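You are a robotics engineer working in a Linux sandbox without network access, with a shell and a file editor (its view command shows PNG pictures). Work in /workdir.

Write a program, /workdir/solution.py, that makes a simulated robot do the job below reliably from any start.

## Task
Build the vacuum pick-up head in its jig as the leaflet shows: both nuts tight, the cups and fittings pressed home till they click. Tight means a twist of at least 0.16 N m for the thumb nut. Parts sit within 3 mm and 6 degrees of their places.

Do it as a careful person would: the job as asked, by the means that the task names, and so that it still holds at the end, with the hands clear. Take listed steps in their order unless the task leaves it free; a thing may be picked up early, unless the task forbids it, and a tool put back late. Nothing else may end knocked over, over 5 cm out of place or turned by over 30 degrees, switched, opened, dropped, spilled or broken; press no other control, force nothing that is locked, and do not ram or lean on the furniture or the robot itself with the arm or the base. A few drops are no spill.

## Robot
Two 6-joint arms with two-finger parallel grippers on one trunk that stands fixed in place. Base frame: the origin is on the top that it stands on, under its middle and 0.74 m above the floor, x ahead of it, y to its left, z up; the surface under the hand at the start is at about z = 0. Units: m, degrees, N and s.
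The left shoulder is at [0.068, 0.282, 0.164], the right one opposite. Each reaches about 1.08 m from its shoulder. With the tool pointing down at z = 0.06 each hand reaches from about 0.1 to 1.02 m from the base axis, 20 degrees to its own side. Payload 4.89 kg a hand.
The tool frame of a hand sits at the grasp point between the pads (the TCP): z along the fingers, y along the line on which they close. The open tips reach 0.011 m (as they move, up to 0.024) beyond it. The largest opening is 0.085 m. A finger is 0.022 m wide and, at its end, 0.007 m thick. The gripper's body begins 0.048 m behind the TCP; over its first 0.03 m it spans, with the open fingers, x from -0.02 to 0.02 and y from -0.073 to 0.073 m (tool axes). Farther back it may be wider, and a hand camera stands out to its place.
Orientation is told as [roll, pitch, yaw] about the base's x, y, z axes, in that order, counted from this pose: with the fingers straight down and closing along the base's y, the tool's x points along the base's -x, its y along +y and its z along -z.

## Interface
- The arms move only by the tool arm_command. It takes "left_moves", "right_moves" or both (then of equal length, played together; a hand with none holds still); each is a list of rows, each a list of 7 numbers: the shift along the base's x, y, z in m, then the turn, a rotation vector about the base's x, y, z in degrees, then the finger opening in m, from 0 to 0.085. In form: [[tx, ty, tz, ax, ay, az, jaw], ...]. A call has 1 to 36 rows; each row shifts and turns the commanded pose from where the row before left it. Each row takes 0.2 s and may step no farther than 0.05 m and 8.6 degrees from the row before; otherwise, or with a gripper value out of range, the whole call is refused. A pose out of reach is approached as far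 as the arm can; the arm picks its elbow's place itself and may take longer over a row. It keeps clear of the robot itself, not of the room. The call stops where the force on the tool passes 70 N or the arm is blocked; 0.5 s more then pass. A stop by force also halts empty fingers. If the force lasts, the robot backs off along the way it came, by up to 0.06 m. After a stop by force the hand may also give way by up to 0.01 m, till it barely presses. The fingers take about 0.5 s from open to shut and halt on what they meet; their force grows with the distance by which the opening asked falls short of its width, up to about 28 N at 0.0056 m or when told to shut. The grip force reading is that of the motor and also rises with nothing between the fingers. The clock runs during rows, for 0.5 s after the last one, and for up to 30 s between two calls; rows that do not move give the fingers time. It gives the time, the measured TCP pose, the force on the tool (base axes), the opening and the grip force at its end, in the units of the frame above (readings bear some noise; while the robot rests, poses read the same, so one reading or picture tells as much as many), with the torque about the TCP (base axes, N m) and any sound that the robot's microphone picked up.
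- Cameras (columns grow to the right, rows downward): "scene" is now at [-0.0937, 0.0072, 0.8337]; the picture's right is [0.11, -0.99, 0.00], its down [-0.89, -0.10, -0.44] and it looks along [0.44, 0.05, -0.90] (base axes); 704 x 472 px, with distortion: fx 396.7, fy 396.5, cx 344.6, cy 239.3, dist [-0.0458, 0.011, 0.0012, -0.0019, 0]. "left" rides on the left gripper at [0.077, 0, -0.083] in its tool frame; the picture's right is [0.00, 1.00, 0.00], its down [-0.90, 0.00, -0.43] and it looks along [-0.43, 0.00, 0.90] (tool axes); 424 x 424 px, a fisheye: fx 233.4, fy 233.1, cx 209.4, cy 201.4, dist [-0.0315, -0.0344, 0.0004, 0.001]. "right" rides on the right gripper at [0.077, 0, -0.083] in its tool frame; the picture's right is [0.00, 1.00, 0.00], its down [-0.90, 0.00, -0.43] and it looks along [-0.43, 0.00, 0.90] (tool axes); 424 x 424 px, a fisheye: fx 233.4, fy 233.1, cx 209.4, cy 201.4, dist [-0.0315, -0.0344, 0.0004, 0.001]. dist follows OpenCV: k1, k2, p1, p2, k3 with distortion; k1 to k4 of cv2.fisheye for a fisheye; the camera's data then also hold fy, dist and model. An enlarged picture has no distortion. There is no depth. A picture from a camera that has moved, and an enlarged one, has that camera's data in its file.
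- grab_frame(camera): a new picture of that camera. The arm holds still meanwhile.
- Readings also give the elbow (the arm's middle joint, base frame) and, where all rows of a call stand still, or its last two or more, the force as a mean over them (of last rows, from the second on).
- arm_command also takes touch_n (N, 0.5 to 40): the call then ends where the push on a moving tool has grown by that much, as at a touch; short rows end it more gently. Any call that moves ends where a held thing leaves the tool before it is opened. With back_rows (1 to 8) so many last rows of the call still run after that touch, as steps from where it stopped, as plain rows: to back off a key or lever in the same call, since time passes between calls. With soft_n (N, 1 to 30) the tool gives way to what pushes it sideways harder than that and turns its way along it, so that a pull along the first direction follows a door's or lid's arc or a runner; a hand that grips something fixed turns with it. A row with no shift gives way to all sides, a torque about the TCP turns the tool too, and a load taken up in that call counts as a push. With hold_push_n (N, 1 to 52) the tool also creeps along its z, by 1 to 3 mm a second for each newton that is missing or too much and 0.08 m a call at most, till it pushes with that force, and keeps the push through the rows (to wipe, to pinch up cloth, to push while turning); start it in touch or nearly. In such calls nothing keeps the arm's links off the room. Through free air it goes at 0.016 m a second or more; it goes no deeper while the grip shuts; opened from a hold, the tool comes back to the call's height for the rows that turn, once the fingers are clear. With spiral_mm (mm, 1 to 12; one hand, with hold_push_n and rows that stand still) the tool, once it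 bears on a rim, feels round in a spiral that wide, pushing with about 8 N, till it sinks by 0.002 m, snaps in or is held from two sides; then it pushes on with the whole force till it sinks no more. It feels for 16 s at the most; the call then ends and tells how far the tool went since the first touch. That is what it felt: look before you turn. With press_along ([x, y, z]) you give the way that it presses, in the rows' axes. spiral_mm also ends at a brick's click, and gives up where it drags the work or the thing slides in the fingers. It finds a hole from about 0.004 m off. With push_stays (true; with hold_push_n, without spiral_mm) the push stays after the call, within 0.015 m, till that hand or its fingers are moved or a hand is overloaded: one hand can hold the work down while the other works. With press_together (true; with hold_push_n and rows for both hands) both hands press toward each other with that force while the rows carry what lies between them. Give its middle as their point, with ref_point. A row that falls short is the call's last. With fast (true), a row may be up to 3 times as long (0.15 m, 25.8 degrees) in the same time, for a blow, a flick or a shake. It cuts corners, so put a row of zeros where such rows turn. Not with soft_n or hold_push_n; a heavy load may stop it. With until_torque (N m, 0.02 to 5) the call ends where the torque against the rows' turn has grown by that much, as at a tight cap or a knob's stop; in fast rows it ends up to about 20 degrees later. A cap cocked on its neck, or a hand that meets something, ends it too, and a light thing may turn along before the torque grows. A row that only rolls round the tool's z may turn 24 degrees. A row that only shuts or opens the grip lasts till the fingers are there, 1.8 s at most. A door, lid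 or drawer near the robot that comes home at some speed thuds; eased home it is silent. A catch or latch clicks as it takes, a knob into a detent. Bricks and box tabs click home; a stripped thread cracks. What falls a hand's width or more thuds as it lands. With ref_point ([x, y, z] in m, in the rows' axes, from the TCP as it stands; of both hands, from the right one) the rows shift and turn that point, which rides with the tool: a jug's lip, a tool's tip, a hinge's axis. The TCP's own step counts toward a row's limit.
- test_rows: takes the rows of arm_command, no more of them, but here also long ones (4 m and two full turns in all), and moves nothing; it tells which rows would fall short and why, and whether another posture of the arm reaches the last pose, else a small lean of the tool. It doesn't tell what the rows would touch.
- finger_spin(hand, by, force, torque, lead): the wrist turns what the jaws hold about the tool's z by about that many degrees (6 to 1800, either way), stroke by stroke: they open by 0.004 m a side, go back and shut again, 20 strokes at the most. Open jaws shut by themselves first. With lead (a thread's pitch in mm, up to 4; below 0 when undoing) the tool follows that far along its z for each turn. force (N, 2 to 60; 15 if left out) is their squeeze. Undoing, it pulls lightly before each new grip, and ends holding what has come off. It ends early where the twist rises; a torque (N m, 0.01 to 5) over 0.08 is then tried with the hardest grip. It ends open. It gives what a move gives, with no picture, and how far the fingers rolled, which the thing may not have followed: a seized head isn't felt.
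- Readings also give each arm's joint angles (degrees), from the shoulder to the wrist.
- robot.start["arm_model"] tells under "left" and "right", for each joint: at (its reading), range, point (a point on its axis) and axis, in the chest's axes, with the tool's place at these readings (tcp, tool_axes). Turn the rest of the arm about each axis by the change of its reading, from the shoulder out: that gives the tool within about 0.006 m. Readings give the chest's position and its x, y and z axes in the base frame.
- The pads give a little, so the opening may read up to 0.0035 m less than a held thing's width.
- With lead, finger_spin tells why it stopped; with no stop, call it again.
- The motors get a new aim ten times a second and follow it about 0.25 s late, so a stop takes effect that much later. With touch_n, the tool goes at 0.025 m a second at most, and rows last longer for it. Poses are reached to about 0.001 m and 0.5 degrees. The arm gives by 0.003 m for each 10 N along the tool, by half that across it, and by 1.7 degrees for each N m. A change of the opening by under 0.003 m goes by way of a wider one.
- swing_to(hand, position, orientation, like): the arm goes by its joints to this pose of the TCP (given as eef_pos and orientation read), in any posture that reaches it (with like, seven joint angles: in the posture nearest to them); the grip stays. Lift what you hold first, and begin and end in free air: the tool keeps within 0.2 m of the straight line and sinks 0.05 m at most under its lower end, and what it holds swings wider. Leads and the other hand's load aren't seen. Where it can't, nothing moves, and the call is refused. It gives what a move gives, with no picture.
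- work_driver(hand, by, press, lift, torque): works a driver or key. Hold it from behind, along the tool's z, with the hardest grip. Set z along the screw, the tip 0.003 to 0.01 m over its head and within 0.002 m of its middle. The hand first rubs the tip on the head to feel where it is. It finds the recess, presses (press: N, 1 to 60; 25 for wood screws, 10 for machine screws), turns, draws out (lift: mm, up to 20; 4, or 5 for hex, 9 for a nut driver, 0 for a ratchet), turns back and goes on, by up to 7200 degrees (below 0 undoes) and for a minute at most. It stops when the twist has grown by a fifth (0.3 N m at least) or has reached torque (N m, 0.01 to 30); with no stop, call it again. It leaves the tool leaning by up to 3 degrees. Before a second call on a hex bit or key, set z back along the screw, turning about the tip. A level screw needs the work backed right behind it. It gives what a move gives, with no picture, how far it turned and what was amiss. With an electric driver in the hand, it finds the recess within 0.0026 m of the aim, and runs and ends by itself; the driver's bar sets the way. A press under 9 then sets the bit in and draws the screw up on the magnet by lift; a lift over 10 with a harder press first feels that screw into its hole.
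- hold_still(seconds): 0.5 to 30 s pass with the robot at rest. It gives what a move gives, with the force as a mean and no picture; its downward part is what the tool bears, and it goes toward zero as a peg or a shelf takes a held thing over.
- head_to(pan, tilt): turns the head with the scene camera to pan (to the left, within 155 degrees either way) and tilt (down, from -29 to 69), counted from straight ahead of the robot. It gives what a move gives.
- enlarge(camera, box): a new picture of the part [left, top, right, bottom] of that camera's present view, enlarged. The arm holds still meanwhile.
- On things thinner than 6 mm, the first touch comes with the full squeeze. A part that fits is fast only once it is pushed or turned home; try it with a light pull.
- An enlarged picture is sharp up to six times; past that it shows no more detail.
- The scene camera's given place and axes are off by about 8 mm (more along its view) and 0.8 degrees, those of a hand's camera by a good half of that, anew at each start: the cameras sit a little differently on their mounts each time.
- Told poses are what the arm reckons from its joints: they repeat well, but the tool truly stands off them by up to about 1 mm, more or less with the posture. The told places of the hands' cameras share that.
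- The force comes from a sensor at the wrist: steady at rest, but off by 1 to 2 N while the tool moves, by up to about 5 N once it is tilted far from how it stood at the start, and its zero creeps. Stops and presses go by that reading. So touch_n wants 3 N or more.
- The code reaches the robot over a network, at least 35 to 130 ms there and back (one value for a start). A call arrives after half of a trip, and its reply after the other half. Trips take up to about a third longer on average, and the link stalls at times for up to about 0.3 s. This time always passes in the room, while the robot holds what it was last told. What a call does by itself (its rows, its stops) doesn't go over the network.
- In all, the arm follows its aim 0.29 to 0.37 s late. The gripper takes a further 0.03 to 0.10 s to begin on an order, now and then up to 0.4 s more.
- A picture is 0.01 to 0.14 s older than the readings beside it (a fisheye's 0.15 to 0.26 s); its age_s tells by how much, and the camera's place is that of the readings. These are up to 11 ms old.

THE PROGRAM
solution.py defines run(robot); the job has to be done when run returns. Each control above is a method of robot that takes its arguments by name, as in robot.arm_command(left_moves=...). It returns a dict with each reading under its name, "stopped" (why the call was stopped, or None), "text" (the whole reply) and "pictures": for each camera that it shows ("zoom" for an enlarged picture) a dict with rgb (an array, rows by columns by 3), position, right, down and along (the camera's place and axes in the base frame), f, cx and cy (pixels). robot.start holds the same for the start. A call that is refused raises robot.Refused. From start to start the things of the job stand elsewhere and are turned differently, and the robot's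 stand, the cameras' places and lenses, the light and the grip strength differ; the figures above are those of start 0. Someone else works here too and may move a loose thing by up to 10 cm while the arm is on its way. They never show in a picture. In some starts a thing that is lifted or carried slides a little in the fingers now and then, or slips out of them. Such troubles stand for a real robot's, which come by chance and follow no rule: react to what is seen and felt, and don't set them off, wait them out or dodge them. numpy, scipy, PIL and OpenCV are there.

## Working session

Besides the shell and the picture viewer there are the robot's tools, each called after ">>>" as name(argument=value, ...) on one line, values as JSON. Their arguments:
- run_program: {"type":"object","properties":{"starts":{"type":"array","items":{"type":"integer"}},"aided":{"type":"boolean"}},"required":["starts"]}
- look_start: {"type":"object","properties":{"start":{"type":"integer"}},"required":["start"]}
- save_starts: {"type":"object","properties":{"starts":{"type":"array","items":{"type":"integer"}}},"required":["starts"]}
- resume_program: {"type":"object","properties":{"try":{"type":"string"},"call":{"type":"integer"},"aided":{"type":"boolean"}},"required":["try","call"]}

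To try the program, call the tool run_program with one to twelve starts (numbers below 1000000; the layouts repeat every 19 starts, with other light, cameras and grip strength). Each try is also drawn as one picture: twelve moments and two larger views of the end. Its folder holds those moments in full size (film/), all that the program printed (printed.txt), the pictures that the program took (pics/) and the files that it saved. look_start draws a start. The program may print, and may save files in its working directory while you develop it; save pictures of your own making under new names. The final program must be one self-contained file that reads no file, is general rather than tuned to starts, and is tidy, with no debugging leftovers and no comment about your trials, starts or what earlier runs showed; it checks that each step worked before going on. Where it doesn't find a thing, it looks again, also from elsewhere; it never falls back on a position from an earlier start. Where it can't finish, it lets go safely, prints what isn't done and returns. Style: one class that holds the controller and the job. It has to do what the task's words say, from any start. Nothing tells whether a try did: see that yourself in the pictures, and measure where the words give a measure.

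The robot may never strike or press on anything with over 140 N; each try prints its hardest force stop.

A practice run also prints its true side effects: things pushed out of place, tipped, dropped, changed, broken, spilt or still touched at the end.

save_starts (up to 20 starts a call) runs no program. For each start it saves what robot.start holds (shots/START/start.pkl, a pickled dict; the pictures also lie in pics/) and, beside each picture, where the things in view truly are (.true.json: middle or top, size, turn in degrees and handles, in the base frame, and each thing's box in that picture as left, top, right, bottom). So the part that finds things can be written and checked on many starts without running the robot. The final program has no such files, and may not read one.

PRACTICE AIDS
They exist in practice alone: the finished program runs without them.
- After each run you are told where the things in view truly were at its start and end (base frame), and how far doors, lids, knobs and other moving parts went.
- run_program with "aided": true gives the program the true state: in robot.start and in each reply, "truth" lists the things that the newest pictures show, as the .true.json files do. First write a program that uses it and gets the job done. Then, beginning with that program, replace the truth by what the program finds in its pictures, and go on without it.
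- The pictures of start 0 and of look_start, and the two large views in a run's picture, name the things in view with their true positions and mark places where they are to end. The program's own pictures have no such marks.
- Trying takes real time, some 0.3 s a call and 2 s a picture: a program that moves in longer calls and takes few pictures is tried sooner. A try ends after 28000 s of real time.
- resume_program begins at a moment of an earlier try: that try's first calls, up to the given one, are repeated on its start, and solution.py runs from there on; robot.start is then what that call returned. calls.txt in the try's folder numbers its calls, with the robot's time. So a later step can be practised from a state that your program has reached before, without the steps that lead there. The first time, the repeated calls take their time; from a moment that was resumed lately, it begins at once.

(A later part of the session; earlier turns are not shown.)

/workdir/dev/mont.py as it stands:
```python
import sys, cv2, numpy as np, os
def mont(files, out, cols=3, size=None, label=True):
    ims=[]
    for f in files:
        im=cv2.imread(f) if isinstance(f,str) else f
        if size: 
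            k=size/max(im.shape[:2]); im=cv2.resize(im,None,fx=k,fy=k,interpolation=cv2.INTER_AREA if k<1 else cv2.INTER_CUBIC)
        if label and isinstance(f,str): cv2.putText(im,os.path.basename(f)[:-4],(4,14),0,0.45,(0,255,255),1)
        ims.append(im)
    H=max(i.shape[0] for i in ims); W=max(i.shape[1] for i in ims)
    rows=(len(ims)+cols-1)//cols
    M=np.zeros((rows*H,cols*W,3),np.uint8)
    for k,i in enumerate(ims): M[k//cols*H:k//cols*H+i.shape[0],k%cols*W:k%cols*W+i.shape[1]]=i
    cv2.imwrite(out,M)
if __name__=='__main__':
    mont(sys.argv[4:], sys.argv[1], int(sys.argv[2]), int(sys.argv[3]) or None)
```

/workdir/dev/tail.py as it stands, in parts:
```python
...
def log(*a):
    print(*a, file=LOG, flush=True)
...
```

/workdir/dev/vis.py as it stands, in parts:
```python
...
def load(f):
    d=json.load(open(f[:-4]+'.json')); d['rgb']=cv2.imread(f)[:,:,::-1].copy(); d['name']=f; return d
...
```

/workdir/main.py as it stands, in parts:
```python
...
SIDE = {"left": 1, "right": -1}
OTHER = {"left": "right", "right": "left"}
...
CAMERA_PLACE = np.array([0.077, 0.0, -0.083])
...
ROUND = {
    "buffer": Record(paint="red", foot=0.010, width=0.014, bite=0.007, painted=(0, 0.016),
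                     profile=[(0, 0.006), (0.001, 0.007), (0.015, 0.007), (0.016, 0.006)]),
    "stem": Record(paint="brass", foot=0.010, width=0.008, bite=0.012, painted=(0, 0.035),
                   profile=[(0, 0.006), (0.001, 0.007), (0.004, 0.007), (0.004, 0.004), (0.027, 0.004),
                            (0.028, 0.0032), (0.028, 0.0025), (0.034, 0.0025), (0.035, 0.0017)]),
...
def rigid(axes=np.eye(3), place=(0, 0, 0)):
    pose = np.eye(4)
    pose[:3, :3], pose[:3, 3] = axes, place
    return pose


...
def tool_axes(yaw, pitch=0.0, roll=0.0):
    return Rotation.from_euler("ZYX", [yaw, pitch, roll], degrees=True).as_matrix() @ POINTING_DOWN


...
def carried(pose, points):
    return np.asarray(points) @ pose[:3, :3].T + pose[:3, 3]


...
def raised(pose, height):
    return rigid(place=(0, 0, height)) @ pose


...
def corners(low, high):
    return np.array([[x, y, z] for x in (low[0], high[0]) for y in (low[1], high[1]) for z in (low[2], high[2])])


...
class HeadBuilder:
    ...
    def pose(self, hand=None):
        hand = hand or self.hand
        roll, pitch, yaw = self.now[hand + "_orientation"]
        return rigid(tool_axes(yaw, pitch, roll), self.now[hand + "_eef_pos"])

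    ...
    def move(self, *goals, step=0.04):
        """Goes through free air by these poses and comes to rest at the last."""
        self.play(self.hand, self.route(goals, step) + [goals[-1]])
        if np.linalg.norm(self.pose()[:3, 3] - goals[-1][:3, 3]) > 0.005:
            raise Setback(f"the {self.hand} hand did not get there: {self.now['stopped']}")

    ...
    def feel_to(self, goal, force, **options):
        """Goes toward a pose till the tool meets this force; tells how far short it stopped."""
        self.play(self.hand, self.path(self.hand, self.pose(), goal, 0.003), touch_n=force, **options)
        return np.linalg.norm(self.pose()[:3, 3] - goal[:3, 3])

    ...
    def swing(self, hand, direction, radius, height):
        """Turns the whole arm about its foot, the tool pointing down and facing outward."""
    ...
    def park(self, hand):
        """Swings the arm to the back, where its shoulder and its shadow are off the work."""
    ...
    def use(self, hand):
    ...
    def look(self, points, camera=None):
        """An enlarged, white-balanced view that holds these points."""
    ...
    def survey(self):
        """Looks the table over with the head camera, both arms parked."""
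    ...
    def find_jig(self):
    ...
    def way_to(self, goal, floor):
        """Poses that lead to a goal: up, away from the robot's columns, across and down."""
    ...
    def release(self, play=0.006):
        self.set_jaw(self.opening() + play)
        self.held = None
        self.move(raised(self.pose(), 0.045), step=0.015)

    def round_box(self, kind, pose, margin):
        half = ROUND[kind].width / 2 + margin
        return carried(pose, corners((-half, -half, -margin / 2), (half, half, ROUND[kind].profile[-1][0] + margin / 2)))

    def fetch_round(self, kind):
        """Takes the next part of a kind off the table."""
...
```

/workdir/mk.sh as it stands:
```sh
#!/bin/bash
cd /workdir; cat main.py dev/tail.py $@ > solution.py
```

View /workdir/runs/009_start4/film.png

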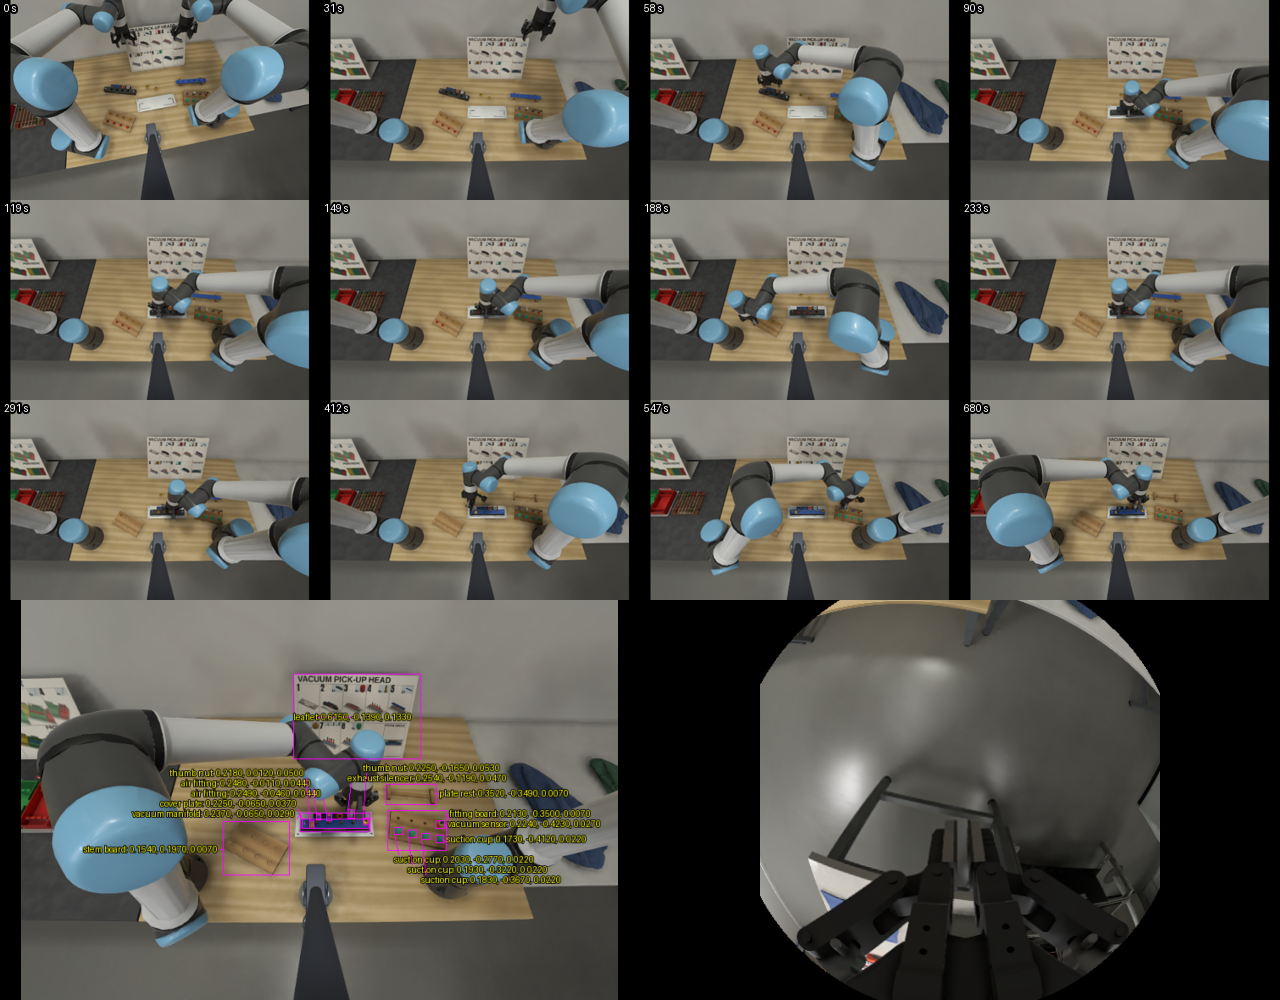

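```bash
cd /workdir && tail -n 62 runs/009_start0/log.txt | head -48 | cut -c1-420
```

```text
#227 t329.9 arm_ r n1 j14  -> [226.1, -25.5, 65.1] [0.1, 0.0, 0.3] F[-0.1, 0.1, 0.1] M[0.0, 0.0, 0.02] w13.6 g0.1 
#228 t331.8 arm_ r n6 j14  -> [225.5, -25.8, 110.1] [0.1, 0.0, 0.3] F[0.0, -0.1, -0.5] M[0.02, 0.0, 0.0] w13.6 g0.0 
#230 t335.6 arm_ r n15 j46  -> [390.8, -210.8, 174.0] [0.1, 0.1, 71.3] F[-0.2, 0.3, -0.1] M[0.0, 0.0, 0.02] w45.5 g0.0 
   fit v[231] cover_outline share 1.00 pose [391.3 -212.6 14.0] ypr[-108.5    0.     0. ] delta [1.1 1.5 0.0] ypr[0.1 0.  0. ]
#232 t337.5 arm_ r n5 j46  -> [390.9, -212.9, 58.4] [0.0, 0.1, 71.8] F[0.0, 0.3, -0.5] M[-0.01, 0.03, 0.04] w45.5 g0.1 
#233 t338.8 arm_ r n3 j46  -> [391.7, -211.9, 55.5] [0.0, 0.1, 71.3] F[0.2, -0.3, 0.0] M[0.05, 0.02, 0.03] w45.5 g0.0 
#234 t340.7 arm_ r n6 j46 {'touch_n': 6} -> [391.6, -212.8, 38.6] [0.0, 0.1, 71.3] F[0.1, -0.2, 0.0] M[0.05, 0.05, 0.01] w45.5 g0.0 
#235 t341.8 arm_ r n1 j0  -> [391.5, -212.8, 38.8] [0.0, 0.1, 71.3] F[-0.2, 0.3, 0.7] M[0.0, 0.03, 0.04] w29.9 g27.5 
#236 t342.9 hold r n1 j0 {'seconds': 0.5} -> [391.6, -212.8, 38.8] [0.0, 0.1, 71.3] F[0.0, 0.1, 0.7] M[0.0, 0.04, 0.04] w29.9 g28.1 
#237 t344.4 arm_ r n4 j0  -> [391.3, -212.9, 50.3] [0.0, 0.1, 71.3] F[0.0, -0.1, -1.5] M[0.03, 0.03, 0.01] w29.9 g27.8 
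#238 t346.0 arm_ r n4 j0  -> [391.2, -212.5, 101.8] [0.0, 0.1, 71.3] F[-0.2, 0.4, -1.3] M[-0.02, -0.01, 0.01] w29.9 g27.3 
#239 t350.1 arm_ r n17 j0  -> [226.5, 33.6, 104.4] [0.0, -0.4, 90.3] F[0.3, 0.2, -1.4] M[-0.02, 0.04, 0.02] w29.9 g27.7 
   fit v[240] cover_outline share 0.94 pose [226.6 33.8 79.1] ypr[-89.9   0.6   0. ] delta [0.1 0.1 -0.5] ypr[-0.2  0.2  0. ]
   fit v[241] ring_outline share 0.66 pose [225.3 34.7 34.0] ypr[-90.3   0.    0. ] delta [-0.4 -0.5 0.0] ypr[-0.2  0.   0. ]
#242 t351.7 arm_ r n3 j0  -> [225.3, 34.3, 96.0] [0.0, 0.6, 89.8] F[-0.2, -0.2, -0.8] M[0.06, -0.01, 0.03] w29.9 g27.8 
#243 t353.0 arm_ r n3 j0  -> [225.4, 34.5, 94.7] [0.0, 0.1, 89.8] F[0.2, 0.1, -1.1] M[0.01, 0.05, 0.01] w29.9 g27.4 
#244 t354.3 arm_ r n3 j0  -> [225.6, 35.6, 92.3] [0.0, 0.6, 90.3] F[0.0, 0.1, -1.1] M[-0.03, 0.01, 0.0] w29.9 g27.5 
#245 t357.7 arm_ r n12 j0 {'touch_n': 10} -> [225.5, 34.2, 58.9] [0.0, 0.1, 89.8] F[-0.3, -0.3, -0.1] M[0.12, -0.02, 0.04] w29.9 g27.9 stopped in row 12 (right hand): the force on the tool changed by as much as was asked; the commanded pose now lies on the row's line, as far along as the tool got stopped in row 12 (right hand): the force on the tool changed by as much as was asked; the commanded pose now lies on the 
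#246 t358.8 arm_ r n1 j40  -> [225.5, 34.2, 58.8] [0.0, 0.1, 89.8] F[-0.2, 0.0, 0.2] M[0.03, -0.03, 0.02] w40.5 g0.1 
#247 t360.7 arm_ r n6 j40  -> [224.8, 33.5, 104.1] [0.0, 0.1, 89.8] F[-0.2, 0.0, -0.6] M[0.03, -0.01, 0.01] w40.5 g0.2 
#248 test every row is in reach
#249 t365.4 arm_ r n19 j34  -> [311.5, 98.8, 59.0] [-0.2, 0.2, 0.2] F[-0.4, 0.0, 0.4] M[0.02, -0.06, 0.02] w34.5 g0.0 
   fit v[250] outline share 0.96 pose [303.4 97.9 -0.0] ypr[0. 0. 0.] delta [-0.7 0.1 0.0] ypr[0. 0. 0.]
#251 t366.8 arm_ r n3 j34  -> [303.1, 97.8, 58.9] [0.3, -0.3, -0.3] F[0.5, -0.1, -0.4] M[0.02, 0.1, 0.02] w34.5 g0.0 
   fit v[252] outline share 0.93 pose [303.4 97.9 -0.0] ypr[0. 0. 0.] delta [-0.5 -0.0 0.0] ypr[0. 0. 0.]
#253 t368.2 arm_ r n3 j34  -> [303.9, 97.9, 45.1] [-0.2, 0.2, 0.2] F[-0.1, -0.1, 0.0] M[0.03, -0.01, 0.01] w34.5 g0.1 
#254 t369.6 arm_ r n3 j34  -> [302.9, 97.7, 42.0] [0.2, -0.2, -0.1] F[0.1, 0.1, 0.1] M[-0.03, 0.03, 0.03] w34.5 g0.1 
#255 t371.3 arm_ r n5 j34 {'touch_n': 6} -> [304.0, 98.1, 26.7] [0.2, -0.1, -0.2] F[-0.4, 0.3, 0.3] M[-0.02, -0.04, 0.03] w34.5 g0.0 
#256 t372.4 arm_ r n1 j0  -> [304.0, 98.2, 26.8] [-0.2, 0.3, -0.2] F[-0.1, -0.1, 0.0] M[0.02, 0.0, 0.02] w21.6 g27.7 
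#257 t373.5 hold r n1 j0 {'seconds': 0.5} -> [304.0, 98.2, 26.9] [-0.2, 0.2, -0.2] F[0.0, -0.2, -0.1] M[0.05, 0.02, 0.03] w21.6 g27.9 
#258 t375.2 arm_ r n5 j0  -> [304.0, 97.9, 38.9] [-0.2, 0.2, -0.2] F[-0.1, -0.2, -0.7] M[0.03, 0.0, 0.01] w21.6 g27.9 
#259 t376.7 arm_ r n4 j0  -> [303.8, 98.0, 103.5] [-0.2, 0.3, -0.2] F[0.1, 0.0, -0.9] M[0.01, 0.03, 0.01] w21.6 g27.5 
#260 t379.4 arm_ r n10 j0  -> [226.4, 135.4, 95.7] [0.2, 0.1, -0.2] F[0.3, 0.2, -0.5] M[0.02, 0.08, 0.04] w21.6 g27.9 
   fit v[261] ring_outline share 0.96 pose [224.9 34.2 34.0] ypr[-90.2   0.    0. ] delta [0.5 -0.4 0.0] ypr[0.1 0.  0. ]
   fit v[262] outline share 0.64 pose [226.5 136.3 68.2] ypr[-0.1 16.6  0.2] delta [0.8 0.8 -0.6] ypr[ 0.  16.5  0. ]
#263 t381.4 arm_ r n5 j0  -> [217.6, 133.2, 81.9] [-0.3, -16.8, -0.1] F[-0.4, -0.5, 0.2] M[0.13, -0.03, 0.06] w21.6 g27.9 
#264 t382.7 arm_ r n3 j0  -> [217.7, 133.2, 79.9] [-0.3, -16.7, -0.1] F[-0.1, -0.2, 0.0] M[0.05, -0.03, 0.03] w21.6 g28.0 
#265 t384.0 arm_ r n3 j0  -> [216.7, 134.1, 77.9] [0.2, -16.2, -0.3] F[-0.3, -0.4, 0.1] M[0.08, -0.01, 0.03] w21.6 g27.3 
#266 t385.4 arm_ r n4 j0 {'touch_n': 4} -> [217.6, 133.2, 73.7] [0.4, -16.4, -0.3] F[0.1, -0.3, 0.3] M[0.1, 0.02, 0.04] w21.6 g28.2 stopped in row 4 (right hand): the force on the tool changed by as much as was asked; the commanded pose now lies on the row's line, as far along as the tool got stopped in row 4 (right hand): the force on the tool changed by as much as was asked; the commanded pose now lies on the row's
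#267 t454.5 fing r n1 j0 {'hand': 'right', 'by': 1080, 'lead': 1.0, 'torque': 0.25} -> [215.4, 134.0, 84.0] [-15.3, 5.2, 108.2] F[-0.4, 0.0, 0.8] M[0.04, -0.03, 0.01] w0.0 g22.8 the grip shut on nothing fingers rolled: 668.0 strokes: 7 stopped: the grip shut on nothing
#268 t456.7 fing r n1 j0 {'hand': 'right', 'by': 1080, 'lead': 1.0, 'torque': 0.25} -> [215.4, 134.0, 84.0] [-15.3, 5.2, 108.2] F[-0.4, -0.1, 0.6] M[0.05, -0.02, 0.01] w0.0 g22.9 the jaws are shut, and hold nothing fingers rolled: 0.0 strokes: 0 stopped: the jaws are shut, and hold nothing
#269 t459.0 fing r n1 j0 {'hand': 'right', 'by': 1080, 'lead': 1.0, 'torque': 0.25} -> [215.4, 134.0, 84.0] [-15.3, 5.2, 108.2] F[-0.3, 0.1, 0.4] M[0.04, -0.02, -0.01] w0.0 g22.2 the jaws are shut, and hold nothing fingers rolled: 0.0 strokes: 0 stopped: the jaws are shut, and hold nothing
#270 t461.2 fing r n1 j0 {'hand': 'right', 'by': 1080, 'lead': 1.0, 'torque': 0.25} -> [215.4, 134.0, 84.0] [-15.3, 5.2, 108.2] F[-0.6, 0.1, 0.5] M[0.03, -0.06, 0.0] w0.0 g22.7 the jaws are shut, and hold nothing fingers rolled: 0.0 strokes: 0 stopped: the jaws are shut, and hold nothing
#271 t462.8 arm_ r n1 j6  -> [214.2, 134.1, 84.4] [-15.1, 5.2, 108.3] F[-4.1, -0.8, 2.3] M[0.03, 0.09, 0.01] w6.4 g2.0 
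#272 t464.7 arm_ r n6 j6  -> [215.1, 134.2, 128.7] [-15.3, 5.2, 108.2] F[-0.4, 0.1, -0.1] M[0.03, -0.07, -0.01] w6.0 g0.1 
#274 test every row is in reach
#275 t470.6 arm_ r n24 j34  -> [397.3, 32.2, 59.2] [-0.1, 0.1, 0.2] F[-0.3, 0.0, 0.1] M[0.02, -0.04, 0.04] w34.0 g0.0 
   fit v[276] outline share 0.00 pose [375.3 14.2 -0.0] ypr[0. 0. 0.] delta [0.0 0.0 0.0] ypr[0. 0. 0.]
```

```bash
cd /workdir && grep -n -E "fing|touch_n|fit v" runs/009_start4/log.txt | tail -n 58 | cut -c1-330
```

```text
177:   fit v[195] outline share 0.94 pose [210.0 246.6 10.0] ypr[0. 0. 0.] delta [-0.0 -0.1 0.0] ypr[0. 0. 0.]
180:#198 t304.0 arm_ r n9 j20 {'touch_n': 6} -> [210.1, 246.8, 47.5] [-0.2, 0.0, -0.1] F[0.2, 0.6, -0.4] M[-0.1, 0.04, 0.02] w19.5 g0.0 
186:   fit v[204] ring_outline share 0.81 pose [226.3 -65.0 34.0] ypr[-90.3   0.    0. ] delta [-0.6 -0.1 0.0] ypr[-0.  0.  0.]
187:   fit v[205] outline share 0.70 pose [226.3 -125.6 54.3] ypr[-0.1  0.4 -0.2] delta [-0.0 0.0 0.0] ypr[-0.   0.4 -0. ]
191:#209 t320.2 arm_ r n3 j0 {'touch_n': 6} -> [226.1, -125.2, 66.0] [0.3, -0.5, -0.1] F[0.4, 0.8, -1.0] M[-0.14, 0.04, 0.02] w7.9 g30.2 
195:   fit v[214] cover_outline share 1.00 pose [352.5 -349.8 14.0] ypr[-96.8   0.    0. ] delta [2.4 1.0 0.0] ypr[-0.6  0.   0. ]
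198:#217 t333.0 arm_ r n6 j46 {'touch_n': 6} -> [351.9, -349.6, 38.4] [0.0, 0.0, 83.0] F[0.1, 0.8, -0.9] M[-0.14, 0.02, 0.03] w46.5 g0.0 
204:   fit v[223] cover_outline share 0.93 pose [226.0 -65.5 79.0] ypr[-90.    0.3   0.2] delta [0.0 0.2 -0.7] ypr[ 0.3 -0.   0.1]
205:   fit v[224] ring_outline share 0.78 pose [226.0 -65.1 34.0] ypr[-90.2   0.    0. ] delta [0.1 -0.3 0.0] ypr[0.1 0.  0. ]
209:#228 t351.1 arm_ r n12 j0 {'touch_n': 10} -> [226.2, -64.4, 58.6] [0.0, -0.1, 89.7] F[-0.5, -0.9, 2.7] M[0.06, 0.02, 0.03] w30.0 g31.0 
214:   fit v[233] outline share 0.98 pose [343.0 -83.4 0.0] ypr[0. 0. 0.] delta [-0.4 0.0 0.0] ypr[0. 0. 0.]
216:   fit v[235] outline share 0.83 pose [343.4 -83.1 0.0] ypr[0. 0. 0.] delta [-0.5 0.1 0.0] ypr[0. 0. 0.]
219:#238 t365.3 arm_ r n6 j34 {'touch_n': 6} -> [343.7, -82.6, 27.1] [-0.1, 0.1, 0.0] F[0.1, 0.4, -0.4] M[-0.1, 0.0, 0.03] w34.3 g0.0 
225:   fit v[244] ring_outline share 0.96 pose [225.7 -65.2 34.0] ypr[-90.2   0.    0. ] delta [0.1 -0.3 0.0] ypr[-0.  0.  0.]
226:   fit v[245] outline share 0.63 pose [231.5 34.9 68.3] ypr[ -0.  -21.3  -0.2] delta [5.0 0.1 -0.3] ypr[ -0.  -21.2   0. ]
230:#249 t380.5 arm_ r n4 j0 {'touch_n': 4} -> [231.6, 35.2, 76.0] [-0.2, 21.2, 0.1] F[1.4, 0.9, -0.7] M[-0.03, 0.09, 0.02] w20.5 g30.9 stopped in row 4 (right hand): the force on the tool changed by as much as was asked; the commanded pose now lies on the row's line, as far along as the tool got stopped in row 4 (right hand): t
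231:#250 t411.9 fing r n1 j0 {'hand': 'right', 'by': 1080, 'lead': 1.0, 'torque': 0.25} -> [232.4, 39.6, 84.4] [21.1, 7.3, 71.4] F[0.5, 0.7, -1.4] M[-0.07, 0.15, 0.05] w0.0 g25.0 the grip shut on nothing fingers rolled: 290.0 strokes: 3 stopped: the grip shut on nothing
232:#251 t414.2 fing r n1 j0 {'hand': 'right', 'by': 1080, 'lead': 1.0, 'torque': 0.25} -> [232.4, 39.5, 84.4] [21.1, 7.3, 71.4] F[0.3, 0.4, -1.8] M[-0.03, 0.16, 0.03] w0.0 g24.9 the jaws are shut, and hold nothing fingers rolled: 0.0 strokes: 0 stopped: the jaws are shut, and hold nothing
233:#252 t416.5 fing r n1 j0 {'hand': 'right', 'by': 1080, 'lead': 1.0, 'torque': 0.25} -> [232.4, 39.5, 84.4] [21.1, 7.3, 71.4] F[0.2, 0.6, -1.8] M[-0.06, 0.14, 0.04] w0.0 g25.2 the jaws are shut, and hold nothing fingers rolled: 0.0 strokes: 0 stopped: the jaws are shut, and hold nothing
234:#253 t418.8 fing r n1 j0 {'hand': 'right', 'by': 1080, 'lead': 1.0, 'torque': 0.25} -> [232.4, 39.6, 84.4] [21.1, 7.3, 71.4] F[0.2, 0.8, -1.8] M[-0.08, 0.13, 0.06] w0.0 g24.8 the jaws are shut, and hold nothing fingers rolled: 0.0 strokes: 0 stopped: the jaws are shut, and hold nothing
239:   fit v[259] outline share 0.99 pose [370.1 -23.8 0.0] ypr[0. 0. 0.] delta [-0.5 0.0 0.0] ypr[0. 0. 0.]
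242:#262 t432.2 arm_ r n6 j34 {'touch_n': 6} -> [369.9, -24.4, 26.9] [0.2, -0.2, -0.2] F[-0.1, 0.6, -0.5] M[-0.11, -0.01, 0.03] w34.0 g0.1 
248:   fit v[268] ring_outline share 0.90 pose [226.3 -65.1 34.0] ypr[-90.3   0.    0. ] delta [-0.1 0.6 0.0] ypr[-0.1  0.   0. ]
249:   fit v[269] outline share 0.67 pose [225.8 -164.7 68.5] ypr[-0.2 18.  -0. ] delta [0.7 0.5 -0.6] ypr[-0.  17.8  0. ]
253:#273 t447.8 arm_ r n5 j0 {'touch_n': 4} -> [216.3, -165.8, 73.9] [-0.2, -17.7, -0.2] F[0.1, 0.9, 1.1] M[-0.12, 0.0, 0.0] w20.5 g30.8 stopped in row 4 (right hand): the force on the tool changed by as much as was asked; the commanded pose now lies on the row's line, as far along as the tool got stopped in row 4 (right hand): 
254:#274 t486.9 fing r n1 j0 {'hand': 'right', 'by': 1080, 'lead': 1.0, 'torque': 0.25} -> [209.6, -164.5, 83.5] [-18.1, 0.5, 91.2] F[0.1, 0.8, 0.3] M[-0.13, 0.02, 0.0] w0.0 g24.8 the grip shut on nothing fingers rolled: 269.0 strokes: 4 stopped: the grip shut on nothing
255:#275 t489.2 fing r n1 j0 {'hand': 'right', 'by': 1080, 'lead': 1.0, 'torque': 0.25} -> [209.6, -164.5, 83.5] [-18.1, 0.5, 91.2] F[-0.3, 1.2, 0.3] M[-0.19, -0.04, -0.02] w0.0 g25.2 the jaws are shut, and hold nothing fingers rolled: 0.0 strokes: 0 stopped: the jaws are shut, and hold nothing
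256:#276 t491.4 fing r n1 j0 {'hand': 'right', 'by': 1080, 'lead': 1.0, 'torque': 0.25} -> [209.6, -164.5, 83.5] [-18.1, 0.5, 91.2] F[0.1, 1.1, 0.2] M[-0.18, 0.02, -0.02] w0.0 g25.0 the jaws are shut, and hold nothing fingers rolled: 0.0 strokes: 0 stopped: the jaws are shut, and hold nothing
257:#277 t493.7 fing r n1 j0 {'hand': 'right', 'by': 1080, 'lead': 1.0, 'torque': 0.25} -> [209.6, -164.5, 83.5] [-18.1, 0.5, 91.2] F[0.2, 0.9, 0.5] M[-0.15, 0.04, 0.01] w0.0 g25.3 the jaws are shut, and hold nothing fingers rolled: 0.0 strokes: 0 stopped: the jaws are shut, and hold nothing
273:   fit v[288, 290, 292, 294, 296, 298, 300] ring_outline share 0.94 pose [225.1 -65.0 33.7] ypr[-90.1   0.    0. ] delta [-0.1 -1.2 -0.3] ypr[0.2 0.  0. ]
276:   fit v[303] outline share 0.68 pose [253.5 -288.0 6.0] ypr[78.  0.  0.] delta [-0.3 -0.3 0.0] ypr[0. 0. 0.]
278:   fit v[305] outline share 0.66 pose [253.5 -288.0 6.0] ypr[78.  0.  0.] delta [0.0 -0.0 0.0] ypr[0. 0. 0.]
281:#308 t553.7 arm_ l n6 j26 {'touch_n': 6} -> [253.8, -287.8, 47.3] [0.1, 0.1, 78.3] F[-0.3, -0.2, 0.1] M[0.04, -0.06, 0.04] w25.7 g0.1 
287:   fit v[314] ring_outline share 0.92 pose [225.1 -65.1 33.7] ypr[-90.1   0.    0. ] delta [0.0 0.0 0.0] ypr[-0.  0.  0.]
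288:   fit v[315] outline share 0.79 pose [248.3 -10.8 53.4] ypr[-0.1 19.7 -0.2] delta [-5.4 -0.4 -0.8] ypr[-0.  19.8 -0. ]
292:#319 t569.9 arm_ l n5 j0 {'touch_n': 6} -> [245.1, -11.2, 73.2] [0.1, -19.9, 0.0] F[-0.6, 0.8, 1.3] M[-0.12, -0.04, -0.02] w15.8 g31.3 stopped in row 5 (left hand): the force on the tool changed by as much as was asked; the commanded pose now lies on the row's line, as far along as the tool got stopped in row 5 (left hand): 
293:#320 t571.9 arm_ l n5 j0 {'touch_n': 25} -> [241.3, -10.8, 66.0] [0.0, -19.5, 0.0] F[-1.1, 1.1, 1.5] M[-0.18, -0.05, -0.04] w15.5 g30.3 stopped in row 5 (left hand): the force on the tool changed by as much as was asked; the commanded pose now lies on the row's line, as far along as the tool got stopped in row 5 (left hand):
298:   fit v[326] outline share 0.70 pose [233.5 -378.2 6.0] ypr[-102.    0.    0.] delta [0.3 0.0 0.0] ypr[0. 0. 0.]
300:   fit v[328] outline share 0.64 pose [233.6 -378.4 6.0] ypr[-102.    0.    0.] delta [0.1 0.1 0.0] ypr[0. 0. 0.]
303:#331 t587.4 arm_ l n5 j26 {'touch_n': 6} -> [233.6, -379.0, 47.5] [-0.4, 0.1, -102.5] F[-0.4, 0.4, -0.2] M[-0.07, -0.06, 0.02] w25.7 g0.1 
309:   fit v[337] ring_outline share 0.88 pose [225.5 -65.2 33.7] ypr[-90.1   0.    0. ] delta [0.1 0.3 0.0] ypr[0. 0. 0.]
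310:   fit v[338] outline share 0.87 pose [249.0 -47.9 52.9] ypr[-0.  19.8  0.2] delta [-5.7 -0.3 -0.8] ypr[ 0. 20.  0.]
314:#342 t603.8 arm_ l n5 j0 {'touch_n': 6} -> [245.4, -47.2, 73.5] [-0.2, -20.0, 0.1] F[-0.9, 0.5, 0.6] M[-0.09, -0.05, -0.02] w15.8 g30.6 stopped in row 4 (left hand): the force on the tool changed by as much as was asked; the commanded pose now lies on the row's line, as far along as the tool got stopped in row 4 (left hand):
315:#343 t605.9 arm_ l n6 j0 {'touch_n': 25} -> [245.3, -47.4, 69.9] [-0.1, -20.3, 0.0] F[-0.6, 0.8, -0.4] M[-0.11, -0.12, -0.02] w15.8 g30.9 stopped in row 6 (left hand): the force on the tool changed by as much as was asked; the commanded pose now lies on the row's line, as far along as the tool got stopped in row 6 (left hand
320:   fit v[349] outline share 0.91 pose [222.5 -423.2 6.0] ypr[178.9   0.    0. ] delta [-0.7 -0.2 0.0] ypr[0. 0. 0.]
322:   fit v[351] outline share 1.00 pose [223.0 -423.2 6.0] ypr[178.9   0.    0. ] delta [-0.7 0.1 0.0] ypr[0. 0. 0.]
325:#354 t623.9 arm_ l n9 j30 {'touch_n': 6} -> [223.4, -423.1, 47.0] [0.2, 0.1, 178.9] F[-0.4, 0.6, -0.1] M[-0.1, -0.05, 0.03] w29.7 g0.1 
331:   fit v[360] ring_outline share 0.89 pose [225.2 -64.9 33.7] ypr[-90.1   0.    0. ] delta [-0.3 -0.3 0.0] ypr[0. 0. 0.]
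332:   fit v[361] outline share 0.00 pose [254.4 -81.4 53.9] ypr[-0.1 -4.7 -0.1] delta [1.3 2.0 -0.0] ypr[ 0.  -4.6  0. ]
336:#365 t643.1 arm_ l n5 j0 {'touch_n': 6} -> [256.1, -85.0, 63.9] [-0.2, 4.4, 0.2] F[-0.6, 0.1, 0.3] M[-0.02, -0.09, 0.03] w0.0 g24.6 
337:#366 t644.5 arm_ l n3 j0 {'touch_n': 25} -> [255.8, -85.0, 58.0] [-0.2, 4.4, 0.2] F[-1.2, 1.1, 1.1] M[-0.1, -0.11, 0.04] w0.0 g24.8 
342:   fit v[372] outline share 0.73 pose [243.9 -333.0 6.0] ypr[18.  0.  0.] delta [-0.6 -0.3 0.0] ypr[0. 0. 0.]
344:   fit v[374] outline share 0.83 pose [244.0 -333.0 6.0] ypr[18.  0.  0.] delta [-0.2 -0.0 0.0] ypr[0. 0. 0.]
347:#377 t658.2 arm_ l n9 j28 {'touch_n': 6} -> [243.6, -332.8, 49.4] [0.2, 0.3, 18.4] F[-0.6, 0.0, 0.3] M[-0.02, -0.09, 0.01] w28.1 g0.1 
353:   fit v[383] ring_outline share 0.77 pose [225.3 -65.0 33.7] ypr[-90.1   0.    0. ] delta [0.1 0.2 0.0] ypr[-0.  0.  0.]
354:   fit v[384] outline share 0.77 pose [255.7 -118.9 53.8] ypr[-0.2 -3.4  0.2] delta [2.1 -0.0 0.0] ypr[-0.  -3.4  0. ]
358:#388 t673.5 arm_ l n5 j0 {'touch_n': 6} -> [255.3, -119.0, 75.5] [0.2, 3.4, 0.3] F[-0.7, 0.6, -0.4] M[-0.12, -0.11, 0.01] w15.5 g30.7 stopped in row 5 (left hand): the force on the tool changed by as much as was asked; the commanded pose now lies on the row's line, as far along as the tool got stopped in row 5 (left hand): t
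359:#389 t675.5 arm_ l n6 j0 {'touch_n': 25} -> [255.0, -118.9, 69.5] [-0.1, 3.1, -0.1] F[-1.8, 8.7, 22.8] M[0.26, -0.19, 0.03] w15.5 g30.6  heard: snap
```

```bash
cd /workdir && python3 dev/mont.py /tmp/m.png 4 400 runs/009_start0/f0252.png runs/009_start0/f0262.png runs/009_start4/f0245.png runs/009_start4/f0269.png runs/009_start4/f0305.png runs/009_start4/f0315.png runs/009_start4/f0351.png runs/009_start4/f0361.png runs/009_start4/f0374.png runs/009_start4/f0384.png runs/009_start4/f0205.png runs/009_start0/f0068.png; sed -n '324,331p;358,362p' runs/009_start4/log.txt | cut -c1-220; sed -n '282,286p;220,224p' runs/009_start4/log.txt | cut -c1-200
```

```text
#353 t621.3 arm_ l n3 j30  -> [223.4, -423.2, 74.0] [0.2, 0.2, 178.9] F[-0.8, 0.7, 0.0] M[-0.1, -0.12, 0.04] w29.7 g0.0 
#354 t623.9 arm_ l n9 j30 {'touch_n': 6} -> [223.4, -423.1, 47.0] [0.2, 0.1, 178.9] F[-0.4, 0.6, -0.1] M[-0.1, -0.05, 0.03] w29.7 g0.1 
#355 t625.1 arm_ l n1 j0  -> [223.4, -422.9, 47.0] [-0.2, 0.1, 179.2] F[-0.9, 0.7, 0.6] M[-0.1, -0.09, 0.03] w17.5 g30.8 
#356 t626.2 hold l n1 j0 {'seconds': 0.5} -> [223.5, -422.9, 47.0] [-0.2, 0.1, 179.2] F[-1.2, 0.6, 0.6] M[-0.1, -0.15, 0.03] w17.5 g30.4 
#357 t627.8 arm_ l n4 j0  -> [223.3, -423.2, 58.9] [-0.2, 0.1, 179.2] F[-0.7, 0.0, -1.2] M[0.0, -0.1, 0.0] w17.5 g30.7 
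#358 t629.7 arm_ l n4 j0  -> [223.8, -423.2, 117.5] [-0.2, 0.1, 179.2] F[-0.7, 0.3, -0.8] M[-0.04, -0.1, 0.01] w0.0 g24.7 stopped in row 4 (left hand): the held thing left the tool; the commanded pose is now the measured
#359 t636.9 arm_ l n32 j0  -> [252.6, -83.3, 94.9] [-0.1, -0.1, -0.1] F[-0.6, 0.1, -0.2] M[-0.02, -0.1, 0.04] w0.0 g25.2 
   fit v[360] ring_outline share 0.89 pose [225.2 -64.9 33.7] ypr[-90.1   0.    0. ] delta [-0.3 -0.3 0.0] ypr[0. 0. 0.]
#388 t673.5 arm_ l n5 j0 {'touch_n': 6} -> [255.3, -119.0, 75.5] [0.2, 3.4, 0.3] F[-0.7, 0.6, -0.4] M[-0.12, -0.11, 0.01] w15.5 g30.7 stopped in row 5 (left hand): the force on the tool changed by as much as was asked; t
#389 t675.5 arm_ l n6 j0 {'touch_n': 25} -> [255.0, -118.9, 69.5] [-0.1, 3.1, -0.1] F[-1.8, 8.7, 22.8] M[0.26, -0.19, 0.03] w15.5 g30.6  heard: snap
#390 t677.5 arm_ l n1 j22  -> [254.8, -118.8, 69.4] [-0.1, 3.0, -0.1] F[-0.5, -0.3, 0.1] M[0.05, -0.08, 0.02] w21.5 g0.1 
#391 t679.5 arm_ l n6 j22  -> [253.9, -119.4, 105.0] [-0.6, 3.5, -0.1] F[-0.7, 0.3, -0.5] M[-0.06, -0.1, 0.01] w21.5 g0.1 
Traceback (most recent call last):
#239 t366.5 arm_ r n1 j0  -> [343.7, -82.6, 27.0] [-0.3, 0.1, 0.0] F[0.0, 0.4, -0.3] M[-0.09, -0.01, 0.03] w20.5 g30.2 
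#240 t367.6 hold r n1 j0 {'seconds': 0.5} -> [343.7, -82.6, 27.0] [-0.3, 0.1, 0.0] F[0.0, 0.5, -0.4] M[-0.1, 0.0, 0.03] w20.5 g31.4 
#241 t369.4 arm_ r n5 j0  -> [343.5, -82.9, 39.5] [-0.3, 0.1, 0.0] F[-0.1, 0.1, -1.4] M[-0.04, -0.01, 0.02] w20.5 g30.7 
#242 t370.9 arm_ r n4 j0  -> [343.6, -82.9, 103.0] [-0.2, -0.1, -0.1] F[0.1, 0.4, -1.3] M[-0.1, 0.01, 0.01] w20.5 g30.4 
#243 t374.3 arm_ r n13 j0  -> [226.7, 34.9, 95.6] [-0.2, -0.1, -0.1] F[0.2, 0.4, -1.1] M[-0.08, 0.02, 0.04] w20.5 g30.7 
#309 t554.9 arm_ l n1 j0  -> [253.4, -287.7, 47.4] [0.1, 0.1, 78.3] F[-0.5, -0.3, 0.2] M[0.03, -0.09, 0.02] w15.8 g31.1 
#310 t556.0 hold l n1 j0 {'seconds': 0.5} -> [253.4, -287.7, 47.4] [0.1, 0.1, 78.3] F[-0.7, 0.0, 0.1] M[-0.01, -0.11, 0.02] w15.8 g30.8 
#311 t557.6 arm_ l n4 j0  -> [253.3, -287.9, 59.3] [0.1, 0.1, 78.3] F[0.1, 0.5, -0.6] M[-0.07, 0.0, 0.02] w15.8 g31.4 
#312 t559.2 arm_ l n4 j0  -> [253.4, -287.8, 117.5] [0.1, 0.1, 78.3] F[-0.6, 0.1, -1.1] M[-0.03, -0.09, 0.0] w15.8 g30.4 
#313 t563.5 arm_ l n18 j0  -> [253.9, -10.3, 95.6] [-0.2, -0.1, 0.0] F[-0.8, 0.1, -0.1] M[-0.03, -0.12, 0.03] w15.8 g30.5 
```

View /tmp/m.png

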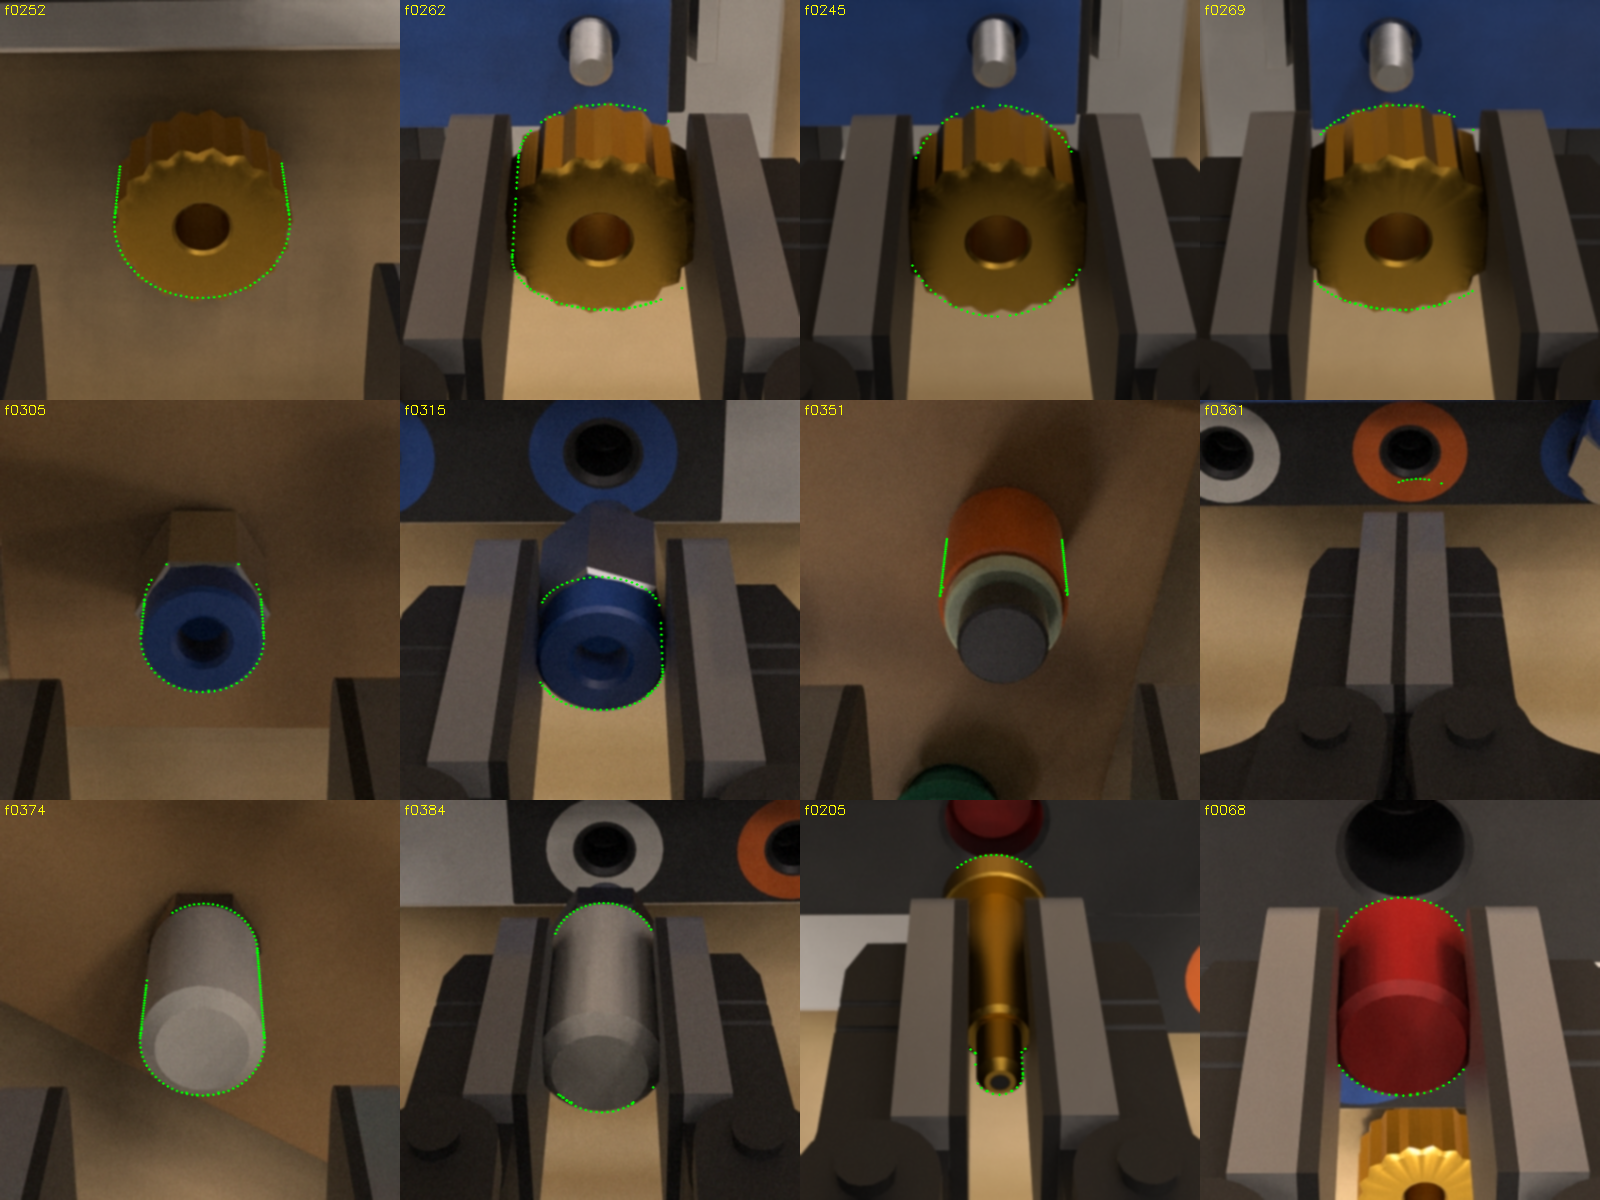

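```bash
cd /workdir && cat > dev/x2.py <<'EOF'
def experiment(b):
    b.park('left'); b.park('right')
    b.survey()
    b.manifold=b.seen['manifold'][0]
    b.use('right'); b.find_jig()
    first = b.robot.start['head pan, tilt'][0]==6.2
    for kind in (('nut','stem','buffer') if first else ('cup','fitting','sensor','silencer')):
        b.fetch_round(kind)
        h=b.hand; o=OTHER[h]; s=SIDE[o]
        back=b.pose()
        show=rigid(tool_axes(90*s),(0.33,0,0.28))
        b.move(*b.way_to(show,0.2))
        b.swing(o,40*s,0.42,0.40)
        R=tool_axes(-90*s,-64.5)
        eye=rigid(R,np.array([0.33,0.19*s,0.25])-R@CAMERA_PLACE)
        b.hand=o; b.move(eye); 
        for pitch in (0,-50):
            b.hand=h; b.move(rigid(tool_axes(90*s,pitch),(0.33,0,0.28)))
            P=b.pose()@b.held
            v=b.look(b.round_box(kind,P,0.006)); 
            b.hand=o
            c=carried(P,(0,0,0.018))
            v=b.look(corners(c-(0.026,0,0.026),c+(0.026,0,0.026)))
            log('SHOW',kind,pitch,v.n); pickle.dump(P,open(f'P{v.n:04d}.pkl','wb'))
        b.move(rigid(tool_axes(-30*s),(0.42,0.3*s,0.35)))
        b.park(o); b.hand=h
        b.move(show)
        b.move(*b.way_to(back,0.15))
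        foot=(b.pose()@b.held)[2,3]
        b.feel_to(raised(b.pose(),ROUND[kind].foot-foot-0.001),5); b.release()
EOF
./mk.sh dev/x2.py; python3 - <<'EOF'
import pickle
for s in (0,1,2,3,9): print(s,pickle.load(open(f'/workdir/shots/{s}/start.pkl','rb'))['head pan, tilt'])
EOF
```

```text
0 [6.2, 63.9]
1 [1.4, 65.5]
2 [0.7, 63.6]
3 [9.4, 66.0]
9 [-4.7, 60.7]
```

>>> run_program(starts=[0,1])

```text
start 0: the program ran to its end; ended at 67 s after 34 calls; force stops 0; side effects: none; picture: runs/010_start0/film.png
truly, at the start (base frame, m): vacuum manifold middle [0.435, 0.251, 0.021], turned -72.0 degrees; cover plate middle [0.391, -0.212, 0.017], turned -108.0 degrees; cup stem middle [0.194, 0.247, 0.028], turned -116.0 degrees; stem buffer middle [0.127, 0.228, 0.018], turned -116.0 degrees; cup stem middle [0.174, 0.206, 0.028], turned -116.0 degrees; stem buffer middle [0.107, 0.187, 0.018], turned -116.0 degrees; cup stem middle [0.153, 0.164, 0.028], turned -116.0 degrees; stem buffer middle [0.086, 0.146, 0.018], turned -116.0 degrees; cup stem middle [0.133, 0.123, 0.028], turned -116.0 degrees; suction cup middle [0.22, -0.185, 0.022], turned -99.0 degrees; suction cup middle [0.212, -0.23, 0.022], turned -99.0 degrees; suction cup middle [0.205, -0.276, 0.022], turned -99.0 degrees; suction cup middle [0.197, -0.321, 0.022], turned -99.0 degrees; air fitting middle [0.256, -0.284, 0.021], turned -99.0 degrees; air fitting middle [0.271, -0.193, 0.021], turned -99.0 degrees; vacuum sensor middle [0.249, -0.329, 0.027], turned -99.0 degrees
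truly, at the end (base frame, m): vacuum manifold middle [0.435, 0.251, 0.021], turned -72.0 degrees; cover plate middle [0.391, -0.212, 0.017], turned -108.0 degrees; stem buffer middle [0.147, 0.27, 0.018], turned -116.0 degrees; cup stem middle [0.194, 0.247, 0.028], turned -116.0 degrees; stem buffer middle [0.127, 0.228, 0.018], turned -116.0 degrees; cup stem middle [0.174, 0.206, 0.028], turned -116.0 degrees; stem buffer middle [0.107, 0.187, 0.018], turned -116.0 degrees; cup stem middle [0.153, 0.164, 0.028], turned -116.0 degrees; stem buffer middle [0.086, 0.146, 0.018], turned -116.0 degrees; cup stem middle [0.133, 0.123, 0.028], turned -116.0 degrees; suction cup middle [0.22, -0.185, 0.022], turned -99.0 degrees; suction cup middle [0.212, -0.23, 0.022], turned -99.0 degrees; suction cup middle [0.205, -0.276, 0.022], turned -99.0 degrees; suction cup middle [0.197, -0.321, 0.022], turned -99.0 degrees; air fitting middle [0.256, -0.284, 0.021], turned -99.0 degrees; air fitting middle [0.271, -0.193, 0.021], turned -99.0 degrees
Traceback (most recent call last):
  File "solution.py", line 978, in run
    experiment(b) if 'experiment' in globals() else b.build()
    ~~~~~~~~~~^^^
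  File "solution.py", line 988, in experiment
    b.fetch_round(kind)
    ~~~~~~~~~~~~~^^^^^^
  File "solution.py", line 814, in fetch_round
    raise Setback(f"the {kind} is not where it was")
<run_path>.Setback: the nut is not where it was

start 1: the program ran to its end; ended at 409 s after 170 calls; force stops 0; side effects: none; picture: runs/010_start1/film.png
truly, at the start (base frame, m): vacuum manifold middle [0.436, 0.253, 0.021], turned -72.0 degrees; cover plate middle [0.359, -0.286, 0.017], turned -65.0 degrees; cup stem middle [0.162, 0.32, 0.028], turned -81.0 degrees; cup stem middle [0.169, 0.274, 0.028], turned -81.0 degrees; stem buffer middle [0.125, 0.221, 0.018], turned -81.0 degrees; cup stem middle [0.177, 0.229, 0.028], turned -81.0 degrees; stem buffer middle [0.132, 0.175, 0.018], turned -81.0 degrees; cup stem middle [0.184, 0.183, 0.028], turned -81.0 degrees; suction cup middle [0.086, -0.141, 0.022], turned -58.0 degrees; suction cup middle [0.11, -0.18, 0.022], turned -58.0 degrees; suction cup middle [0.134, -0.219, 0.022], turned -58.0 degrees; suction cup middle [0.159, -0.258, 0.022], turned -58.0 degrees; air fitting middle [0.179, -0.191, 0.021], turned -58.0 degrees; air fitting middle [0.13, -0.113, 0.021], turned -58.0 degrees; vacuum sensor middle [0.203, -0.23, 0.027], turned -58.0 degrees; exhaust silencer middle [0.154, -0.152, 0.027], turned -58.0 degrees
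truly, at the end (base frame, m): vacuum manifold middle [0.436, 0.253, 0.021], turned -72.0 degrees; cover plate middle [0.359, -0.286, 0.017], turned -65.0 degrees; stem buffer middle [0.111, 0.312, 0.018], turned -81.0 degrees; cup stem middle [0.162, 0.32, 0.028], turned -81.0 degrees; stem buffer middle [0.118, 0.266, 0.018], turned -81.0 degrees; cup stem middle [0.169, 0.274, 0.028], turned -81.0 degrees; stem buffer middle [0.125, 0.221, 0.018], turned -81.0 degrees; cup stem middle [0.177, 0.229, 0.028], turned -81.0 degrees; stem buffer middle [0.132, 0.175, 0.018], turned -81.0 degrees; cup stem middle [0.184, 0.183, 0.028], turned -81.0 degrees; suction cup middle [0.086, -0.141, 0.022], turned -58.0 degrees; suction cup middle [0.11, -0.18, 0.022], turned -58.0 degrees; suction cup middle [0.134, -0.219, 0.022], turned -58.0 degrees; suction cup middle [0.159, -0.258, 0.022], turned -58.0 degrees; air fitting middle [0.13, -0.114, 0.021], turned -58.0 degrees; exhaust silencer middle [0.154, -0.152, 0.027], turned -58.0 degrees
```

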